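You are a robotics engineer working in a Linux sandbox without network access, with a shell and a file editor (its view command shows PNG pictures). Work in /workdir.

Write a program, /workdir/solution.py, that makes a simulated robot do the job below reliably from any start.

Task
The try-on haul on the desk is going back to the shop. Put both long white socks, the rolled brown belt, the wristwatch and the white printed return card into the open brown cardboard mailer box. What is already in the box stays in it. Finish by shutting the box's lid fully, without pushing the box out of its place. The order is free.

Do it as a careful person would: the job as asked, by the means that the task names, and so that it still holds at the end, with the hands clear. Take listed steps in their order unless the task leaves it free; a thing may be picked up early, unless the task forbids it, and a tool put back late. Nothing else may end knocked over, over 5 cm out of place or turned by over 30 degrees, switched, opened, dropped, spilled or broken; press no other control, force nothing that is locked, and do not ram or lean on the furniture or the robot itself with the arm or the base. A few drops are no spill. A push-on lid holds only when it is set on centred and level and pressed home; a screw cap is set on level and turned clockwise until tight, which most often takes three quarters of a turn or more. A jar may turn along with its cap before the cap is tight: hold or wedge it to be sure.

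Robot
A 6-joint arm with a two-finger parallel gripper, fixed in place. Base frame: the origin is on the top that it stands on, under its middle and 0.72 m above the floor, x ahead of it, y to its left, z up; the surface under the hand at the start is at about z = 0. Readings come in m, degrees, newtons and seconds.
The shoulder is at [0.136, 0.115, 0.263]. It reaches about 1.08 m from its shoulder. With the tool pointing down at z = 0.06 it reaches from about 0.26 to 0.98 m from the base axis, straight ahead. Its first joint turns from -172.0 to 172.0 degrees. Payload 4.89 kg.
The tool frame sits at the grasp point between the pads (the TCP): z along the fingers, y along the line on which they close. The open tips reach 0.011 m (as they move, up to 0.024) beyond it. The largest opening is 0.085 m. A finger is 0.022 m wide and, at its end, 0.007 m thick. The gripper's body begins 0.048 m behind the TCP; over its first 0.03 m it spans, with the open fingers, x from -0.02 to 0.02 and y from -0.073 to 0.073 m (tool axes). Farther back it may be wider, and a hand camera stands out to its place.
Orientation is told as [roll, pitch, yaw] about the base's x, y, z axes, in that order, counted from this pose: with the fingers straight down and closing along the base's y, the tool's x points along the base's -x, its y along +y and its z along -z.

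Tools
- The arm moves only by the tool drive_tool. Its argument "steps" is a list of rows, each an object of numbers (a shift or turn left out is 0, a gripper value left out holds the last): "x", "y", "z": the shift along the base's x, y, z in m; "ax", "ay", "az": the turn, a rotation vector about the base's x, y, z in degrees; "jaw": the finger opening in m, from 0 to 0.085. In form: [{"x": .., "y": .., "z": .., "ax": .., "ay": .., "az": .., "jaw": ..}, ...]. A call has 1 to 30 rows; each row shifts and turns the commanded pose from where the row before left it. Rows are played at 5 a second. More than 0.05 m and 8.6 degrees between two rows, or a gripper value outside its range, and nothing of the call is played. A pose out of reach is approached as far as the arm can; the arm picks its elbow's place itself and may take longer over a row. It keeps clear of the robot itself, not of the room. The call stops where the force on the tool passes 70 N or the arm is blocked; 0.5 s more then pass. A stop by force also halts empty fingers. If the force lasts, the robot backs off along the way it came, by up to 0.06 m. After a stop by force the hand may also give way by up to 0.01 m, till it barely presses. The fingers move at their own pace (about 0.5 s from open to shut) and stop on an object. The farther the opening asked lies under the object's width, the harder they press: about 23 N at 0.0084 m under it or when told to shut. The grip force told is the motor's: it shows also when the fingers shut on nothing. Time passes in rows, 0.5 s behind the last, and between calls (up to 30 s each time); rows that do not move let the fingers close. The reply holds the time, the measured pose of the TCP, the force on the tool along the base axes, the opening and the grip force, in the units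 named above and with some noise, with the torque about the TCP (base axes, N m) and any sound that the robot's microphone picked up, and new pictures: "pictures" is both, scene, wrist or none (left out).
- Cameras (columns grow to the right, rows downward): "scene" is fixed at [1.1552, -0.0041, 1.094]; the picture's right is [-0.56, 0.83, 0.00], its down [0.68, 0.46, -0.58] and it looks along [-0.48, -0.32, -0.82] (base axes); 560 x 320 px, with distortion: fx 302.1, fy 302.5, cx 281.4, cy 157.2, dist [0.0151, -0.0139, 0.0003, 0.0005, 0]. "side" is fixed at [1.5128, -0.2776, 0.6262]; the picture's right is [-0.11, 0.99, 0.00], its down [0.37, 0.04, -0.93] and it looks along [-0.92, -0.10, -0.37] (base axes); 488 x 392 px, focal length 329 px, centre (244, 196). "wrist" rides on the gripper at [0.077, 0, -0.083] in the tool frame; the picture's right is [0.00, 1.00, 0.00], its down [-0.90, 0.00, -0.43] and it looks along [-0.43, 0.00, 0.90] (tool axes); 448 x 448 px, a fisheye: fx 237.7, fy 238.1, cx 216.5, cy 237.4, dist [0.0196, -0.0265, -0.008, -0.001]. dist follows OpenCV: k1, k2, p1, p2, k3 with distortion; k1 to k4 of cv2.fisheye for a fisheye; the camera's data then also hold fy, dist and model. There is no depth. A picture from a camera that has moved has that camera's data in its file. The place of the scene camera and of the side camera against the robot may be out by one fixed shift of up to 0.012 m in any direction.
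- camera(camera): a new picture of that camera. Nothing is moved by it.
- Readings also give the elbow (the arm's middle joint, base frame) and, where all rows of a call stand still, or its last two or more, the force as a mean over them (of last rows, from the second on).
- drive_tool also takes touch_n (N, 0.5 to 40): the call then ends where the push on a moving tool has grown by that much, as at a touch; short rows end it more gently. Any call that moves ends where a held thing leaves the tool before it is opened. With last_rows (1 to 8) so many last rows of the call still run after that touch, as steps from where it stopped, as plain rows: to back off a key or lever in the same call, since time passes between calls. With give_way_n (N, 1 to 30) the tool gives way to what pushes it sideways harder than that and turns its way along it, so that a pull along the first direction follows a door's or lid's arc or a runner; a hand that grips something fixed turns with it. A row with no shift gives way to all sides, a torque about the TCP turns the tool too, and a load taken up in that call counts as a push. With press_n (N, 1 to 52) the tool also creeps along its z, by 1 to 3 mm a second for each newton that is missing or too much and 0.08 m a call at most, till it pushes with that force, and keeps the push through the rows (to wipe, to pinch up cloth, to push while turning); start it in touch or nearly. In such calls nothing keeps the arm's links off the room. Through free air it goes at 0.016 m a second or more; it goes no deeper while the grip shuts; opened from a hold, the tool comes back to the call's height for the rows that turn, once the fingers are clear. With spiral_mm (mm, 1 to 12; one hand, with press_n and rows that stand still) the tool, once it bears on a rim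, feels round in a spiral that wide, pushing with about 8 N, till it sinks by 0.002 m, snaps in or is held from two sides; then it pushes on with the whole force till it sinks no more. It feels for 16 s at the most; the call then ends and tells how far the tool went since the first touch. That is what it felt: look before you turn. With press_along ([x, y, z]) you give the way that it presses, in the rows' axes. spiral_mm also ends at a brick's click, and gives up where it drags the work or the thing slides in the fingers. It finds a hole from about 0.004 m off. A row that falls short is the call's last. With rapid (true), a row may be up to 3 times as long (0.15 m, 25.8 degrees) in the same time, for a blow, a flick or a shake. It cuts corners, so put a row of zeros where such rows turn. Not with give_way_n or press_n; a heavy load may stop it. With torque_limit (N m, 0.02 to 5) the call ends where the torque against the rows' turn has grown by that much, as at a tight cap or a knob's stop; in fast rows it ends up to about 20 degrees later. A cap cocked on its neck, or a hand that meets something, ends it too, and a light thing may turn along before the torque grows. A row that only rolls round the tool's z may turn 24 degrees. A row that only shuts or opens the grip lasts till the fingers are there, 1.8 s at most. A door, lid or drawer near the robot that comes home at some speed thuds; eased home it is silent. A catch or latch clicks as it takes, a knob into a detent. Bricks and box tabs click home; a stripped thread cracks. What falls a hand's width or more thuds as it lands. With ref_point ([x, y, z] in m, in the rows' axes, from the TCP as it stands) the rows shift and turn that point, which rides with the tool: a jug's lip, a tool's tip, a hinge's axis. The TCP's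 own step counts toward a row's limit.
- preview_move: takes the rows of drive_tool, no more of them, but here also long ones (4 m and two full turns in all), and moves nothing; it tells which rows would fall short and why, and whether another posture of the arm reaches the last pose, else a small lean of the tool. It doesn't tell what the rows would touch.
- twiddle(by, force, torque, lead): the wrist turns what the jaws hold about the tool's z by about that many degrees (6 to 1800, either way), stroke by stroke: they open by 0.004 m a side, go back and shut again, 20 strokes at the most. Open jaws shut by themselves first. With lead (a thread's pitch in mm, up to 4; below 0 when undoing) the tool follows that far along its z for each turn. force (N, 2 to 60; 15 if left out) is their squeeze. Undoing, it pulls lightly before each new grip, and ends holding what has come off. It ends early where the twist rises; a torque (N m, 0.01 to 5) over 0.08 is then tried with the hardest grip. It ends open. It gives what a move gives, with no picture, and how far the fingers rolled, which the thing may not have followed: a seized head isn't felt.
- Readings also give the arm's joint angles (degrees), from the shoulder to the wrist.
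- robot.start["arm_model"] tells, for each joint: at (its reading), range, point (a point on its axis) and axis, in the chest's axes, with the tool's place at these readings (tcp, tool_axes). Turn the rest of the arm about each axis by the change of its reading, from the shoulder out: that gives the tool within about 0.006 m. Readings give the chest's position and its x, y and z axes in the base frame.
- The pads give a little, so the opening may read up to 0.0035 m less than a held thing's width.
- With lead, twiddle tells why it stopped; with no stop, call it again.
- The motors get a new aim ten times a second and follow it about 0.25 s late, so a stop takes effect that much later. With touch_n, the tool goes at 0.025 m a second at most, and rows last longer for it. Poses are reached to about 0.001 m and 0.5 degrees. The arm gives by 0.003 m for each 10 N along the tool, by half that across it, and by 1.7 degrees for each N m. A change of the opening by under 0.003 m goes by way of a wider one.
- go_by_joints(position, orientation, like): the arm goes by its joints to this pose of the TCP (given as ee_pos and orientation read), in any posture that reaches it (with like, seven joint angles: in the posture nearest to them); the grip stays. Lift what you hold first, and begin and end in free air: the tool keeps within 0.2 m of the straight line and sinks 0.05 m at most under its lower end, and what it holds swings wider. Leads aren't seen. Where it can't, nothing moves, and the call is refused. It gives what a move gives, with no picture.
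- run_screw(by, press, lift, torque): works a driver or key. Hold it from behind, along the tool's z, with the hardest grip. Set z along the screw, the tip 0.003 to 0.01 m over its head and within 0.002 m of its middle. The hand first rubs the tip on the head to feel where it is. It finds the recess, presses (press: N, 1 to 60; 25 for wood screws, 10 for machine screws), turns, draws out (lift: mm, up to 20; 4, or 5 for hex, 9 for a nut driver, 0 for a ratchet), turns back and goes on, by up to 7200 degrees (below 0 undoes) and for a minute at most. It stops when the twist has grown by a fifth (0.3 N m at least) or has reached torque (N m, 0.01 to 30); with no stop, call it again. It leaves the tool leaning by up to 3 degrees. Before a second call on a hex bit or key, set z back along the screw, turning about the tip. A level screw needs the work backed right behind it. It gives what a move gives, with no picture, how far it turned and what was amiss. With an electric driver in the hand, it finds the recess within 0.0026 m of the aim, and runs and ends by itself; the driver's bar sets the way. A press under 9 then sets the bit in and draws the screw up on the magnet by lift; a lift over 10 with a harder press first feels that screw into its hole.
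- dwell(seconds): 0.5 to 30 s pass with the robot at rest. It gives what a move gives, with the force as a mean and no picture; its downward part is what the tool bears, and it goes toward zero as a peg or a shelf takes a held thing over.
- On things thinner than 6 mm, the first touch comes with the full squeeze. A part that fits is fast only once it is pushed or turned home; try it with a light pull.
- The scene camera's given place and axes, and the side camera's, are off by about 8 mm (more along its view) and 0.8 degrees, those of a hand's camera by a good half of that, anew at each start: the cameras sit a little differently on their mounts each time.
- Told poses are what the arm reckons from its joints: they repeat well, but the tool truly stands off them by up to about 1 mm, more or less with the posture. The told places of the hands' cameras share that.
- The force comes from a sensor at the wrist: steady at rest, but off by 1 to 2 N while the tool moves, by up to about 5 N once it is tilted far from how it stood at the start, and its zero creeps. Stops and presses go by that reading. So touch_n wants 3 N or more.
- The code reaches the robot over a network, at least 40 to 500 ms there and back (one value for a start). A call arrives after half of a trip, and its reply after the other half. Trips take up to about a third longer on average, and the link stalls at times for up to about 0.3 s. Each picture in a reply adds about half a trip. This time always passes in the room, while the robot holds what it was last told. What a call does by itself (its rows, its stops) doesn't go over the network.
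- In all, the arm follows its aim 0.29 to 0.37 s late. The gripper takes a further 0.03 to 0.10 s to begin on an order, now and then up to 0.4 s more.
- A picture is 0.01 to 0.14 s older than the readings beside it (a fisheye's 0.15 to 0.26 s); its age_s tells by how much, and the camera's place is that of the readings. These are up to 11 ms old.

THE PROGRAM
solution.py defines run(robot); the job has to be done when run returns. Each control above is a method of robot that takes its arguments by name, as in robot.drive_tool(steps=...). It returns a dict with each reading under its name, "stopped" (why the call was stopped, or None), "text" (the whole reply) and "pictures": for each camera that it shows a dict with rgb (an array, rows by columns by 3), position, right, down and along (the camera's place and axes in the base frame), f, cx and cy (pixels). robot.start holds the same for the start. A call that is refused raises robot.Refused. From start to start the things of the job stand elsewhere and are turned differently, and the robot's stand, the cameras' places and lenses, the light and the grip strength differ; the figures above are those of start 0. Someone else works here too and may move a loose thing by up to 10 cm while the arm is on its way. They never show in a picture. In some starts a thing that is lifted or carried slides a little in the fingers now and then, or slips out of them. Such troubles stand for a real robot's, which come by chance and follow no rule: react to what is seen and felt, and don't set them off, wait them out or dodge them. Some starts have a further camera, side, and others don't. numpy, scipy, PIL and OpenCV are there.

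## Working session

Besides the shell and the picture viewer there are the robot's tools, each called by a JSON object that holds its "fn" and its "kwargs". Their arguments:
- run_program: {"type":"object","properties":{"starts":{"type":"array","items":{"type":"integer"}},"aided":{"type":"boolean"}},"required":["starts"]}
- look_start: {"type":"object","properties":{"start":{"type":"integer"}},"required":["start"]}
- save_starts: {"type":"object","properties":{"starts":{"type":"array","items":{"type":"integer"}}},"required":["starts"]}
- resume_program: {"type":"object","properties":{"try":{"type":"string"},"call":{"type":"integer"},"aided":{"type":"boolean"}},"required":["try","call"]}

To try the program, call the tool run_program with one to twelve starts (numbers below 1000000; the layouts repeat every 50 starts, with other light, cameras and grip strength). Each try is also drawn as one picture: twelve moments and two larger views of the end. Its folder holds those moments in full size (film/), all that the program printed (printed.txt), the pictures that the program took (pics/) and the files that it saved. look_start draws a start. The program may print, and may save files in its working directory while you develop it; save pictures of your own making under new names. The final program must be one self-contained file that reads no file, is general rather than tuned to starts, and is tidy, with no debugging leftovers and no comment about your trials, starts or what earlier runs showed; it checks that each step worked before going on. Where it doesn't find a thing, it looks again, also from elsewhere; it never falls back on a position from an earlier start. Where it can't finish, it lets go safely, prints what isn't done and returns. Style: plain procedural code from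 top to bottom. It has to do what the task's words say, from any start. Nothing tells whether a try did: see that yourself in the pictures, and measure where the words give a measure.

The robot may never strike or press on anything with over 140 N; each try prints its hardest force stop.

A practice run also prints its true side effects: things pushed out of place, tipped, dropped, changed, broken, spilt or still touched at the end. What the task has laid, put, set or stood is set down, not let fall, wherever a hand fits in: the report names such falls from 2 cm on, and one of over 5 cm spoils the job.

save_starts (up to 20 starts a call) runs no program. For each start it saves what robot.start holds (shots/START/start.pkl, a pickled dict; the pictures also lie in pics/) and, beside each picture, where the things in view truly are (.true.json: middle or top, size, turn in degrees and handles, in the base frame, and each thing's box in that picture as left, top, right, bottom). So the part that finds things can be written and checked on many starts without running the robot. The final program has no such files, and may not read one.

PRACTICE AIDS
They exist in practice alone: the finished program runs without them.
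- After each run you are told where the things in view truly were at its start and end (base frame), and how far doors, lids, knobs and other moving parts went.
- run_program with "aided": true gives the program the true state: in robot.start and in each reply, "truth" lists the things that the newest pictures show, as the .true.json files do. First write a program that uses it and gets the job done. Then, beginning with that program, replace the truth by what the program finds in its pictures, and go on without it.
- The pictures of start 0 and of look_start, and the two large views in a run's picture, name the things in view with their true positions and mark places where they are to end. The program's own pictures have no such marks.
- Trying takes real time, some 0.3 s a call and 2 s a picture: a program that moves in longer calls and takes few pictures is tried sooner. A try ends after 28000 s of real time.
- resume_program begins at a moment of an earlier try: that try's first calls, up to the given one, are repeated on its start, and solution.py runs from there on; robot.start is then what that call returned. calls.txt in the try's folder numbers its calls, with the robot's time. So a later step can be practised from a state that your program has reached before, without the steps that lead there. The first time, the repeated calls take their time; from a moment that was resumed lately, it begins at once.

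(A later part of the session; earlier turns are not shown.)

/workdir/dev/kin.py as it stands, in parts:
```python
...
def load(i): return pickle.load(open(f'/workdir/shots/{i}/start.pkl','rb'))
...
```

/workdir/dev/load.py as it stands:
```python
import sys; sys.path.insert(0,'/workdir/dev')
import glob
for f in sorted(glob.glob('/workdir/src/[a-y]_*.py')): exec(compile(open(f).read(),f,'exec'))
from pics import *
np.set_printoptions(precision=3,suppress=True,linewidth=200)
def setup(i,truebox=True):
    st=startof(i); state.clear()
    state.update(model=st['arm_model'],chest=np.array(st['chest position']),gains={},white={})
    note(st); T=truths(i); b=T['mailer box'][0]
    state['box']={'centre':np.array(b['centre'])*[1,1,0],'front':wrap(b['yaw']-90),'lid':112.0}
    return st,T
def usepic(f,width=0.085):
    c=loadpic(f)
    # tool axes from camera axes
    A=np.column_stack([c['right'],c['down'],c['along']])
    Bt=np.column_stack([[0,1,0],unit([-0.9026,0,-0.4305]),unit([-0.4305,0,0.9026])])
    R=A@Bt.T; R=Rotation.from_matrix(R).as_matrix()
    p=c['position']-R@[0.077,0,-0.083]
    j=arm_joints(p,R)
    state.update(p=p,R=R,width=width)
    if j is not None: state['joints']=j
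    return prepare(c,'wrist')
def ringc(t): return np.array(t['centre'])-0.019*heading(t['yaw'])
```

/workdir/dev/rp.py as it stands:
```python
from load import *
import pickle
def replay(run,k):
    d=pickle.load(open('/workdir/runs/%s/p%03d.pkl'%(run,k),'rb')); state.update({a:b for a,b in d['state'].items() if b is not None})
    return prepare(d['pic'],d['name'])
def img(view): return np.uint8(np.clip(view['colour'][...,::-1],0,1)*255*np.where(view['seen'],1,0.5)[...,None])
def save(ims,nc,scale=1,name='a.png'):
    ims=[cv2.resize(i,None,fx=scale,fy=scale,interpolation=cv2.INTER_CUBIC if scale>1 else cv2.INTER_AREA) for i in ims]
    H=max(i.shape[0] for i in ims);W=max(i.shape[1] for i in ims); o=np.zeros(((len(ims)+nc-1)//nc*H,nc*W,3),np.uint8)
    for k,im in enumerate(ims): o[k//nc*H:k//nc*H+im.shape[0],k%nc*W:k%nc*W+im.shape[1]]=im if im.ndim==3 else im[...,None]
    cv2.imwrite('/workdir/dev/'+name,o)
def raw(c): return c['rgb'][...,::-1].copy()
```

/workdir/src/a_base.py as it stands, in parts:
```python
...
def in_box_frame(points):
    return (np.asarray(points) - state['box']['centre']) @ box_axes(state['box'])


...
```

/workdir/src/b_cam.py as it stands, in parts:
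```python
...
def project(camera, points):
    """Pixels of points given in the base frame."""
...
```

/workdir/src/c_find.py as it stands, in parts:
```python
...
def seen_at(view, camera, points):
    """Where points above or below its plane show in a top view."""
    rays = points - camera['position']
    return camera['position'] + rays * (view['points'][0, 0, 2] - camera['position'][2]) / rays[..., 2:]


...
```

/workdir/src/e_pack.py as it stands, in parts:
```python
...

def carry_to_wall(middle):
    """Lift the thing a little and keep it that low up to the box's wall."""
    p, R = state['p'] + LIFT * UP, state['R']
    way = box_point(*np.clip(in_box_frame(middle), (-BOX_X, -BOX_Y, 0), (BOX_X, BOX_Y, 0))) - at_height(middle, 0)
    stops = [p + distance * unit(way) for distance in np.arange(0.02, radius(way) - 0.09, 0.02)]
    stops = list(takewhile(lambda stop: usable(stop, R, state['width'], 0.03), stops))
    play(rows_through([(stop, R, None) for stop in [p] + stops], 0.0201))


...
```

{"fn": "run_program", "kwargs": {"starts": [4,8,11,12,13,14], "aided": true}}

```text
start 4: the program ran to its end; ended at 724 s after 313 calls; force stops 1, the hardest at 91 N; side effects: wristwatch was dropped, not set down; rolled belt was let fall 4 cm into its place; wristwatch was let fall 14 cm into its place; picture: runs/016_start4/film.png
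truly, at the start (base frame, m): white sock middle [0.522, 0.06, 0.008], its own corners (two of the hem, then the upper outer ends) [[0.529, 0.255, 0.01], [0.45, 0.031, 0.009], [0.578, -0.131, 0.01], [0.622, -0.087, 0.011]], the middle of its top edge [0.532, 0.086, 0.006], 100% lying open; mailer box middle [0.834, 0.269, 0.048], turned -135.0 degrees; white sock middle [0.374, -0.035, 0.01], its own corners (two of the hem, then the upper outer ends) [[0.385, 0.153, 0.01], [0.305, -0.071, 0.009], [0.388, -0.125, 0.032], [0.443, -0.121, 0.026]], the middle of its top edge [0.388, -0.017, 0.006], 96% lying open; rolled belt middle [0.287, 0.338, 0.019], turned 52.0 degrees; wristwatch middle [0.396, 0.24, 0.014], turned 18.0 degrees; return card middle [0.682, -0.102, 0.0], its own corners [[0.697, -0.03, 0.0], [0.612, -0.124, 0.0], [0.668, -0.175, 0.0], [0.753, -0.081, 0.0]], 100% lying open; mailer lid middle [1.003, 0.1, 0.276], turned to 112.0 degrees (shut 0.0, open 112.0)
truly, at the end (base frame, m): white sock middle [0.866, 0.171, 0.044], its own corners (two of the hem, then the upper outer ends) [[0.919, 0.137, 0.006], [0.786, 0.202, 0.024], [0.884, 0.184, 0.034], [0.903, 0.147, 0.019]], the middle of its top edge [0.854, 0.194, 0.046], 49% lying open; mailer box middle [0.835, 0.269, 0.048], turned -135.0 degrees; white sock middle [0.76, 0.287, 0.046], its own corners (two of the hem, then the upper outer ends) [[0.802, 0.229, 0.073], [0.691, 0.33, 0.015], [0.82, 0.294, 0.023], [0.83, 0.318, 0.038]], the middle of its top edge [0.767, 0.291, 0.046], 51% lying open; rolled belt middle [0.609, 0.255, 0.114], turned 94.0 degrees; wristwatch middle [0.653, 0.397, 0.014], turned 87.0 degrees; return card middle [0.907, 0.355, 0.017], its own corners [[0.978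, 0.378, 0.012], [0.895, 0.283, 0.026], [0.837, 0.332, 0.021], [0.92, 0.428, 0.009]], 100% lying open; mailer lid middle [0.823, 0.281, 0.142], turned to 15.2 degrees (shut 0.0, open 112.0); tape measure middle [0.622, 0.255, 0.037], turned -135.0 degrees; navy shorts middle [0.841, 0.275, 0.014], its own corners (two of the hem, then the upper outer ends) [[0.887, 0.48, 0.006], [0.88, 0.473, 0.011], [0.791, 0.393, 0.019], [0.793, 0.39, 0.023]], the middle of its top edge [0.665, 0.245, 0.012], 30% lying open
truly, parts that move: mailer lid turns from 0 (shut) to 112 (open) degrees: 112 at the start, 15.1 to 112 on the way, 15.2 at the end; parcel scale tare button slides from 0 (shut) to 2 (open) mm: -0 at the start, -0 to -0 on the way, -0 at the end; wide desk drawer slides from 0 (shut) to 328 (open) mm: 0 at the start, 0 to 0 on the way, 0 at the end
the sock: dropped at [-0.32 -0.08  0.36]
the sock: dropped at [-0.25 -0.02  0.39]
the belt: it is no longer where it was
the belt: dropped at [-0.14  0.18  0.17]
the watch: dropped at [-0.15  0.18  0.19]
the card: the place is out of reach
the card: dropped at [-0.34  0.31  0.23]
the lid: stopped in row 6: the force on the tool passed its limit at 91 N (the readings are from after the stop); the commanded pose is now the measured one
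not done: the watch is nowhere to be seen
not done: the lid is not shut

start 8: the program ran to its end; ended at 741 s after 414 calls; force stops 0; side effects: wristwatch was dropped, not set down; wristwatch was let fall 14 cm into its place; picture: runs/016_start8/film.png
truly, at the start (base frame, m): white sock middle [0.522, 0.06, 0.008], its own corners (two of the hem, then the upper outer ends) [[0.53, 0.255, 0.01], [0.45, 0.031, 0.009], [0.578, -0.131, 0.01], [0.622, -0.087, 0.011]], the middle of its top edge [0.532, 0.086, 0.006], 100% lying open; mailer box middle [0.834, 0.269, 0.048], turned -135.0 degrees; white sock middle [0.374, -0.035, 0.01], its own corners (two of the hem, then the upper outer ends) [[0.385, 0.153, 0.01], [0.305, -0.071, 0.009], [0.388, -0.126, 0.032], [0.443, -0.121, 0.026]], the middle of its top edge [0.388, -0.017, 0.006], 96% lying open; rolled belt middle [0.542, 0.509, 0.019], turned -109.0 degrees; wristwatch middle [0.261, 0.352, 0.014], turned -170.0 degrees; return card middle [0.682, -0.103, 0.0], its own corners [[0.697, -0.03, 0.0], [0.612, -0.124, 0.0], [0.668, -0.175, 0.0], [0.753, -0.081, 0.0]], 100% lying open; mailer lid middle [1.003, 0.1, 0.276], turned to 112.0 degrees (shut 0.0, open 112.0)
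truly, at the end (base frame, m): white sock middle [0.862, 0.171, 0.045], its own corners (two of the hem, then the upper outer ends) [[0.875, 0.091, 0.016], [0.84, 0.222, 0.023], [0.889, 0.195, 0.037], [0.882, 0.188, 0.033]], the middle of its top edge [0.864, 0.195, 0.085], 45% lying open; mailer box middle [0.834, 0.269, 0.048], turned -135.0 degrees; white sock middle [0.785, 0.302, 0.036], its own corners (two of the hem, then the upper outer ends) [[0.854, 0.251, 0.032], [0.776, 0.3, 0.066], [0.787, 0.322, 0.026], [0.763, 0.319, 0.029]], the middle of its top edge [0.746, 0.272, 0.022], 55% lying open; rolled belt middle [0.697, 0.268, 0.041], turned -97.0 degrees; wristwatch middle [0.502, 0.365, 0.014], turned 169.0 degrees; return card middle [0.2, 0.25, 0.0], its own corners [[0.127, 0.262, 0.0], [0.224, 0.18, 0.0], [0.273, 0.238, 0.0], [0.177, 0.32, 0.0]], 100% lying open; mailer lid middle [1.003, 0.1, 0.276], turned to 112.0 degrees (shut 0.0, open 112.0); tape measure middle [0.622, 0.255, 0.037], turned -135.0 degrees; door key middle [0.237, -0.011, 0.001], turned -115.0 degrees; wide desk drawer middle [0.303, 0.185, -0.106], slid to 0.0 (shut 0.0, open 0.328)
truly, parts that move: mailer lid turns from 0 (shut) to 112 (open) degrees: 112 at the start, 112 to 112 on the way, 112 at the end; wide desk drawer slides from 0 (shut) to 328 (open) mm: 0 at the start, 0 to 0 on the way, 0 at the end; parcel scale tare button slides from 0 (shut) to 2 (open) mm: -0 at the start, -0 to -0 on the way, -0 at the end
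the sock: dropped at [-0.29  0.04  0.36]
the sock: dropped at [-0.2  -0.03  0.38]
the belt: dropped at [-0.07  0.24  0.17]
the watch: dropped at [-0.22  0.25  0.18]
the card: stopped in row 2: the held thing left the tool; the commanded pose is now the measured one
the card: it is no longer where it was
the card: it is no longer where it was
the card: it is no longer where it was
the card: no grip was found that the arm can reach
the card: no grip was found that the arm can reach
the card: no grip was found that the arm can reach
the card: no grip was found that the arm can reach
the card: no grip was found that the arm can reach
the card: no grip was found that the arm can reach
the card: no grip was found that the arm can reach
the card: no grip was found that the arm can reach
the card: no grip was found that the arm can reach
the card: no grip was found that the arm can reach
the card: no grip was found that the arm can reach
the card: no grip was found that the arm can reach
not done: the watch is nowhere to be seen
not done: the card is still outside
not done: the lid is not shut

start 11: the program ran to its end; ended at 794 s after 459 calls; force stops 0; side effects: none; picture: runs/016_start11/film.png
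truly, at the start (base frame, m): white sock middle [0.593, 0.131, 0.008], its own corners (two of the hem, then the upper outer ends) [[0.6, 0.326, 0.01], [0.521, 0.102, 0.009], [0.649, -0.061, 0.01], [0.693, -0.016, 0.011]], the middle of its top edge [0.603, 0.157, 0.006], 100% lying open; mailer box middle [0.905, 0.34, 0.048], turned -135.0 degrees; white sock middle [0.445, 0.035, 0.01], its own corners (two of the hem, then the upper outer ends) [[0.455, 0.223, 0.01], [0.376, -0.001, 0.009], [0.459, -0.055, 0.032], [0.514, -0.051, 0.026]], the middle of its top edge [0.458, 0.054, 0.006], 96% lying open; rolled belt middle [0.483, 0.564, 0.019], turned 2.0 degrees; wristwatch middle [0.342, 0.297, 0.014], turned 71.0 degrees; return card middle [0.753, -0.032, 0.0], its own corners [[0.767, 0.041, 0.0], [0.682, -0.053, 0.0], [0.739, -0.104, 0.0], [0.824, -0.01, 0.0]], 100% lying open; mailer lid middle [1.074, 0.171, 0.276], turned to 112.0 degrees (shut 0.0, open 112.0)
truly, at the end (base frame, m): white sock middle [0.974, 0.261, 0.043], its own corners (two of the hem, then the upper outer ends) [[0.899, 0.171, 0.027], [1.064, 0.267, 0.032], [0.917, 0.298, 0.024], [0.912, 0.284, 0.048]], the middle of its top edge [0.986, 0.288, 0.061], 64% lying open; mailer box middle [0.905, 0.34, 0.048], turned -135.0 degrees; white sock middle [0.841, 0.335, 0.034], its own corners (two of the hem, then the upper outer ends) [[0.747, 0.383, 0.032], [0.909, 0.317, 0.043], [0.882, 0.416, 0.034], [0.863, 0.423, 0.054]], the middle of its top edge [0.846, 0.253, 0.031], 62% lying open; rolled belt middle [0.778, 0.288, 0.035], turned 180.0 degrees; wristwatch middle [0.916, 0.455, 0.026], turned 25.0 degrees; return card middle [0.152, 0.284, 0.0], its own corners [[0.225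, 0.271, 0.0], [0.129, 0.354, 0.0], [0.079, 0.296, 0.0], [0.176, 0.213, 0.0]], 100% lying open; mailer lid middle [1.074, 0.171, 0.276], turned to 112.0 degrees (shut 0.0, open 112.0); door key middle [0.307, 0.059, 0.001], turned -115.0 degrees; tape measure middle [0.693, 0.326, 0.037], turned -135.0 degrees; wide desk drawer middle [0.374, 0.256, -0.106], slid to 0.0 (shut 0.0, open 0.328)
truly, parts that move: mailer lid turns from 0 (shut) to 112 (open) degrees: 112 at the start, 112 to 112 on the way, 112 at the end; wide desk drawer slides from 0 (shut) to 328 (open) mm: 0 at the start, 0 to 0 on the way, 0 at the end; left top desk drawer slides from 0 (shut) to 367 (open) mm: 0 at the start, 0 to 0 on the way, 0 at the end; parcel scale tare button slides from 0 (shut) to 2 (open) mm: -0 at the start, -0 to -0 on the way, -0 at the end; left middle desk drawer slides from 0 (shut) to 367 (open) mm: 0 at the start, 0 to 0 on the way, 0 at the end
the sock: dropped at [-0.26  0.02  0.35]
the sock: dropped at [-0.26  0.    0.4 ]
the belt: dropped at [-0.12  0.22  0.17]
the watch: dropped at [-0.27  0.23  0.17]
the card: dropped at [-0.23  0.14  0.25]
the card: it is no longer where it was
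the card: no grip was found that the arm can reach
the card: no grip was found that the arm can reach
the card: no grip was found that the arm can reach
the card: no grip was found that the arm can reach
the card: no grip was found that the arm can reach
the card: no grip was found that the arm can reach
the card: no grip was found that the arm can reach
the card: no grip was found that the arm can reach
the card: no grip was found that the arm can reach
the card: no grip was found that the arm can reach
the card: no grip was found that the arm can reach
the card: no grip was found that the arm can reach
the card: no grip was found that the arm can reach
the card: no grip was found that the arm can reach
not done: the card is still outside
not done: the lid is not shut

start 12: the program ran to its end; ended at 586 s after 291 calls; force stops 0; side effects: wristwatch was dropped, not set down; wristwatch was let fall 12 cm into its place; picture: runs/016_start12/film.png
truly, at the start (base frame, m): white sock middle [0.593, 0.131, 0.008], its own corners (two of the hem, then the upper outer ends) [[0.6, 0.326, 0.01], [0.521, 0.102, 0.009], [0.649, -0.061, 0.01], [0.693, -0.016, 0.011]], the middle of its top edge [0.603, 0.157, 0.006], 100% lying open; mailer box middle [0.905, 0.34, 0.048], turned -135.0 degrees; white sock middle [0.445, 0.035, 0.01], its own corners (two of the hem, then the upper outer ends) [[0.455, 0.223, 0.01], [0.376, -0.001, 0.009], [0.459, -0.055, 0.032], [0.514, -0.051, 0.026]], the middle of its top edge [0.458, 0.054, 0.006], 96% lying open; rolled belt middle [0.575, 0.517, 0.019], turned -154.0 degrees; wristwatch middle [0.311, 0.366, 0.014], turned 83.0 degrees; return card middle [0.753, -0.032, 0.0], its own corners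 [[0.767, 0.041, 0.0], [0.682, -0.053, 0.0], [0.739, -0.104, 0.0], [0.824, -0.01, 0.0]], 100% lying open; mailer lid middle [1.074, 0.171, 0.276], turned to 112.0 degrees (shut 0.0, open 112.0)
truly, at the end (base frame, m): white sock middle [0.926, 0.248, 0.046], its own corners (two of the hem, then the upper outer ends) [[0.956, 0.257, 0.035], [1.003, 0.262, 0.047], [0.881, 0.295, 0.023], [0.859, 0.293, 0.029]], the middle of its top edge [0.913, 0.277, 0.063], 38% lying open; mailer box middle [0.905, 0.34, 0.048], turned -135.0 degrees; white sock middle [0.826, 0.376, 0.042], its own corners (two of the hem, then the upper outer ends) [[0.797, 0.454, 0.014], [0.872, 0.341, 0.022], [0.891, 0.434, 0.024], [0.862, 0.448, 0.033]], the middle of its top edge [0.812, 0.31, 0.062], 54% lying open; rolled belt middle [0.785, 0.28, 0.033], turned -38.0 degrees; wristwatch middle [0.521, 0.432, 0.014], turned -40.0 degrees; return card middle [0.982, 0.398, 0.018], its own corners [[0.962, 0.327, 0.027], [1.054, 0.414, 0.014], [1.002, 0.469, 0.01], [0.91, 0.382, 0.023]], 100% lying open; mailer lid middle [0.889, 0.356, 0.092], turned to -0.0 degrees (shut 0.0, open 112.0); navy shorts middle [0.91, 0.336, 0.013], its own corners (two of the hem, then the upper outer ends) [[0.981, 0.532, 0.006], [0.973, 0.527, 0.011], [0.874, 0.46, 0.018], [0.88, 0.459, 0.022]], the middle of its top edge [0.732, 0.329, 0.009], 30% lying open
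truly, parts that move: mailer lid turns from 0 (shut) to 112 (open) degrees: 112 at the start, -0 to 112 on the way, -0 at the end; wide desk drawer slides from 0 (shut) to 328 (open) mm: 0 at the start, 0 to 0 on the way, 0 at the end; left top desk drawer slides from 0 (shut) to 367 (open) mm: 0 at the start, 0 to 0 on the way, 0 at the end; parcel scale tare button slides from 0 (shut) to 2 (open) mm: -0 at the start, -0 to -0 on the way, -0 at the end
the sock: dropped at [-0.32  0.06  0.34]
the sock: dropped at [-0.27  0.01  0.37]
the belt: dropped at [-0.12  0.19  0.17]
the watch: dropped at [-0.22  0.23  0.17]
the card: dropped at [-0.3   0.17  0.25]
not done: the watch is nowhere to be seen
the lid is shut

start 13: the program ran to its end; ended at 197 s after 91 calls; force stops 0; side effects: rolled belt was dropped, not set down; rolled belt was let fall 9 cm into its place; picture: runs/016_start13/film.png
truly, at the start (base frame, m): white sock middle [0.327, 0.512, 0.008], its own corners (two of the hem, then the upper outer ends) [[0.194, 0.655, 0.01], [0.296, 0.44, 0.009], [0.502, 0.416, 0.01], [0.502, 0.478, 0.011]], the middle of its top edge [0.316, 0.537, 0.006], 100% lying open; mailer box middle [0.4, 0.88, 0.048], turned -90.0 degrees; white sock middle [0.29, 0.34, 0.01], its own corners (two of the hem, then the upper outer ends) [[0.164, 0.48, 0.01], [0.266, 0.265, 0.009], [0.363, 0.286, 0.032], [0.399, 0.328, 0.026]], the middle of its top edge [0.286, 0.362, 0.006], 96% lying open; rolled belt middle [0.121, 0.87, 0.019], turned 84.0 degrees; wristwatch middle [-0.01, 0.439, 0.014], turned -87.0 degrees; return card middle [0.555, 0.51, 0.0], its own corners [[0.514, 0.571, 0.0], [0.52, 0.445, 0.0], [0.596, 0.449, 0.0], [0.59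, 0.575, 0.0]], 100% lying open; mailer lid middle [0.639, 0.88, 0.276], turned to 112.0 degrees (shut 0.0, open 112.0)
truly, at the end (base frame, m): white sock middle [0.473, 0.85, 0.039], its own corners (two of the hem, then the upper outer ends) [[0.558, 0.825, 0.006], [0.444, 0.871, 0.045], [0.467, 0.887, 0.032], [0.484, 0.885, 0.045]], the middle of its top edge [0.463, 0.794, 0.044], 53% lying open; mailer box middle [0.4, 0.88, 0.048], turned -90.0 degrees; white sock middle [0.311, 0.874, 0.036], its own corners (two of the hem, then the upper outer ends) [[0.356, 0.919, 0.035], [0.305, 0.868, 0.06], [0.289, 0.912, 0.029], [0.285, 0.888, 0.024]], the middle of its top edge [0.311, 0.807, 0.031], 56% lying open; rolled belt middle [0.15, 0.914, 0.043], turned 33.0 degrees; wristwatch middle [-0.01, 0.439, 0.014], turned -87.0 degrees; return card middle [0.555, 0.51, 0.0], its own corners [[0.514, 0.571, 0.0], [0.52, 0.445, 0.0], [0.596, 0.449, 0.0], [0.59, 0.575, 0.0]], 100% lying open; mailer lid middle [0.639, 0.88, 0.276], turned to 112.0 degrees (shut 0.0, open 112.0); tape measure middle [0.26, 0.72, 0.037], turned -90.0 degrees; navy shorts middle [0.402, 0.892, 0.014], its own corners (two of the hem, then the upper outer ends) [[0.298, 1.074, 0.006], [0.297, 1.064, 0.011], [0.285, 0.946, 0.017], [0.289, 0.951, 0.02]], the middle of its top edge [0.291, 0.754, 0.015], 30% lying open; parcel scale tare button middle [0.184, 1.18, 0.019], slid to -0.0 (shut 0.0, open 0.002); parcel scale middle [0.27, 1.235, 0.009], turned -90.0 degrees
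truly, parts that move: mailer lid turns from 0 (shut) to 112 (open) degrees: 112 at the start, 112 to 112 on the way, 112 at the end; parcel scale tare button slides from 0 (shut) to 2 (open) mm: -0 at the start, -0 to -0 on the way, -0 at the end
the sock: dropped at [-0.23 -0.03  0.35]
the sock: dropped at [-0.22  0.02  0.38]
the belt: dropped at [0.04 0.23 0.17]
while letting go: the arm fell short of its aim
stopped: stopped in row 4: the held thing left the tool; the commanded pose is now the measured one
not done: the belt is still outside
not done: the watch is still outside
not done: the card is still outside
not done: the lid is not shut

start 14: the program ran to its end; ended at 940 s after 503 calls; force stops 0; side effects: wristwatch was dropped, not set down; wristwatch was let fall 13 cm into its place; picture: runs/016_start14/film.png
truly, at the start (base frame, m): white sock middle [0.522, 0.06, 0.008], its own corners (two of the hem, then the upper outer ends) [[0.529, 0.255, 0.01], [0.45, 0.031, 0.009], [0.578, -0.131, 0.01], [0.622, -0.087, 0.011]], the middle of its top edge [0.532, 0.086, 0.006], 100% lying open; mailer box middle [0.834, 0.269, 0.048], turned -135.0 degrees; white sock middle [0.374, -0.035, 0.01], its own corners (two of the hem, then the upper outer ends) [[0.385, 0.153, 0.01], [0.305, -0.071, 0.009], [0.388, -0.125, 0.032], [0.443, -0.121, 0.026]], the middle of its top edge [0.388, -0.017, 0.006], 96% lying open; rolled belt middle [0.566, 0.408, 0.019], turned 65.0 degrees; wristwatch middle [0.236, 0.221, 0.014], turned 106.0 degrees; return card middle [0.682, -0.102, 0.0], its own corners [[0.697, -0.03, 0.0], [0.612, -0.124, 0.0], [0.668, -0.175, 0.0], [0.753, -0.081, 0.0]], 100% lying open; mailer lid middle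 [1.003, 0.1, 0.276], turned to 112.0 degrees (shut 0.0, open 112.0)
truly, at the end (base frame, m): white sock middle [0.863, 0.232, 0.044], its own corners (two of the hem, then the upper outer ends) [[0.933, 0.221, 0.049], [0.823, 0.243, 0.039], [0.839, 0.264, 0.023], [0.866, 0.224, 0.033]], the middle of its top edge [0.888, 0.23, 0.052], 47% lying open; mailer box middle [0.833, 0.261, 0.048], turned -136.0 degrees; white sock middle [0.763, 0.327, 0.035], its own corners (two of the hem, then the upper outer ends) [[0.825, 0.27, 0.037], [0.762, 0.335, 0.071], [0.766, 0.332, 0.029], [0.744, 0.339, 0.028]], the middle of its top edge [0.721, 0.311, 0.023], 52% lying open; rolled belt middle [0.704, 0.232, 0.036], turned -45.0 degrees; wristwatch middle [0.362, 0.218, 0.014], turned 51.0 degrees; return card middle [0.682, -0.102, 0.0], its own corners [[0.697, -0.03, 0.0], [0.612, -0.124, 0.0], [0.668, -0.175, 0.0], [0.753, -0.081, 0.0]], 100% lying open; mailer lid middle [1.0, 0.09, 0.276], turned to 112.0 degrees (shut 0.0, open 112.0); tape measure middle [0.618, 0.253, 0.037], turned -132.0 degrees; door key middle [0.237, -0.011, 0.001], turned -115.0 degrees; wide desk drawer middle [0.303, 0.185, -0.106], slid to 0.0 (shut 0.0, open 0.328)
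truly, parts that move: mailer lid turns from 0 (shut) to 112 (open) degrees: 112 at the start, 112 to 112 on the way, 112 at the end; wide desk drawer slides from 0 (shut) to 328 (open) mm: 0 at the start, 0 to 0 on the way, 0 at the end; parcel scale tare button slides from 0 (shut) to 2 (open) mm: -0 at the start, -0 to -0 on the way, -0 at the end
the sock: dropped at [-0.2  -0.11  0.37]
the sock: dropped at [-0.21 -0.02  0.38]
the belt: dropped at [-0.05  0.22  0.17]
the belt: it lay where the hand cannot grip it
the belt: it is no longer where it was
the belt: it is no longer where it was
the belt: it is no longer where it was
the belt: it is no longer where it was
the belt: it is no longer where it was
the belt: it is no longer where it was
the watch: dropped at [-0.28  0.24  0.17]
the card: no grip was found that the arm can reach
the card: no grip was found that the arm can reach
the card: no grip was found that the arm can reach
the card: no grip was found that the arm can reach
the card: no grip was found that the arm can reach
the card: no grip was found that the arm can reach
the card: no grip was found that the arm can reach
the card: no grip was found that the arm can reach
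the belt: dropped at [-0.03  0.2   0.17]
the belt: it lay where the hand cannot grip it
the card: no grip was found that the arm can reach
the card: no grip was found that the arm can reach
the card: no grip was found that the arm can reach
the card: no grip was found that the arm can reach
the card: no grip was found that the arm can reach
the card: no grip was found that the arm can reach
the card: no grip was found that the arm can reach
the card: no grip was found that the arm can reach
not done: the watch is nowhere to be seen
not done: the card is still outside
not done: the lid is not shut
```

```bash
cd /workdir/dev && cat > t.py <<'E'
from rp import *
import glob
def best(run,pt,after):
    out=[]
    for f in sorted(glob.glob('/workdir/runs/%s/p*.pkl'%run))[after:]:
        d=pickle.load(open(f,'rb')); c=d['pic']
        if d['name']!='wrist': continue
        v=np.array(pt)-c['position']; n=np.linalg.norm(v)
        if v@c['along']/n>0.75 and v@np.array(c['down'])/n<0.45: out.append((n,int(f[-7:-4])))
    return min(out)[1]
import re
ims=[]
for run,pt,key in (('016_start4',(0.653,0.397,0.014),'watch ['),('016_start8',(0.502,0.365,0.014),'watch ['),('016_start12',(0.521,0.432,0.014),'watch ['),('016_start14',(0.362,0.218,0.014),'watch [')):
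    L=open('/workdir/runs/%s/log.txt'%run).read()
    i=L.index('carry_to_wall',L.index(key)); after=int(re.findall(r'pic (\d+)',L[:i])[-1])
    k=best(run,pt,after); c=replay(run,k); u,v=np.int32(project(c,pt)); print(run,k,in_box_frame(np.array(pt)))
    im=cv2.copyMakeBorder(raw(c),70,70,70,70,0); ims.append(cv2.resize(im[v:v+140,u:u+140],None,fx=2,fy=2,interpolation=cv2.INTER_CUBIC))
for run,key in (('016_start4','belt'),):
    L=open('/workdir/runs/%s/log.txt'%run).read(); i=L.index('watch ['); k=int(re.findall(r'pic (\d+)',L[:i])[-1]); ims.append(cv2.resize(raw(replay(run,k)),(280,280)))
for f in ('016_start13/film/'+sorted(__import__('os').listdir('/workdir/runs/016_start13/film'))[k] for k in (-3,-2,-1)):
    im=cv2.imread('/workdir/runs/'+f); print(f,im.shape); ims.append(cv2.resize(im[60:320,150:410],(280,280)))
save(ims,4)
E
python3 t.py; tail -12 ../runs/016_start13/log.txt | cut -c1-170
```

```text
016_start4 27 [-0.043  0.219  0.014]
016_start8 29 [-0.162  0.3    0.014]
016_start12 29 [-0.203  0.335  0.014]
016_start14 51 [-0.369  0.295  0.014]
016_start13/film/09_154s.png (400, 640, 3)
016_start13/film/10_174s.png (400, 640, 3)
016_start13/film/11_197s.png (400, 640, 3)
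  pic 17 wrist white 207
    belt [(array([-0.02 ,  0.281]), 0.163, 15)]
#82 179.4 [0.039 0.27  0.074] tilt 8 F [-0.2, 0.1, 0.1] w 0.0364 ['take:973', 'pack_rigid:1002'] 
#83 182.3 [0.046 0.272 0.029] tilt 8 F [0.1, 0.2, 0.2] w 0.0364 ['take:974', 'pack_rigid:1002'] 
#84 184.8 [0.046 0.272 0.029] tilt 8 F [0.2, 0.1, 0.0] w 0.004 ['close_fingers:864', 'take:975'] 
#85 186.5 [0.046 0.253 0.079] tilt 8 F [-0.2, 0.3, -2.0] w 0.004 ['carry_to_wall:988', 'pack_rigid:1003'] 
#86 188.4 [0.037 0.228 0.17 ] tilt 8 F [-0.1, 0.5, -1.8] w 0.004 ['travel:283', 'pack_rigid:1005'] 
#87 189.9 [0.037 0.228 0.171] tilt 8 F [-0.2, 0.4, -0.4] w 0.0288 ['travel:283', 'pack_rigid:1005'] 
#88 192.3 [0.051 0.268 0.108] tilt 9 F [6.1, 3.0, 44.5] w 0.0348 ['travel:283', 'let_go:1309'] 
#89 193.7 [0.042 0.253 0.122] tilt 8 F [0.7, 0.2, 1.1] w 0.0293 ['travel:283', 'view_of:740'] stopped in row 4: the held thing left the tool; the commanded pose is now th
#90 195.1 [0.043 0.257 0.12 ] tilt 8 F [0.0, 0.2, -0.2] w 0.054 ['set_fingers:235', 'let_go:1311'] 
#91 196.4 [0.042 0.258 0.171] tilt 8 F [-0.1, 0.3, -1.0] w 0.054 ['let_go:1312', 'run:1368'] 
```

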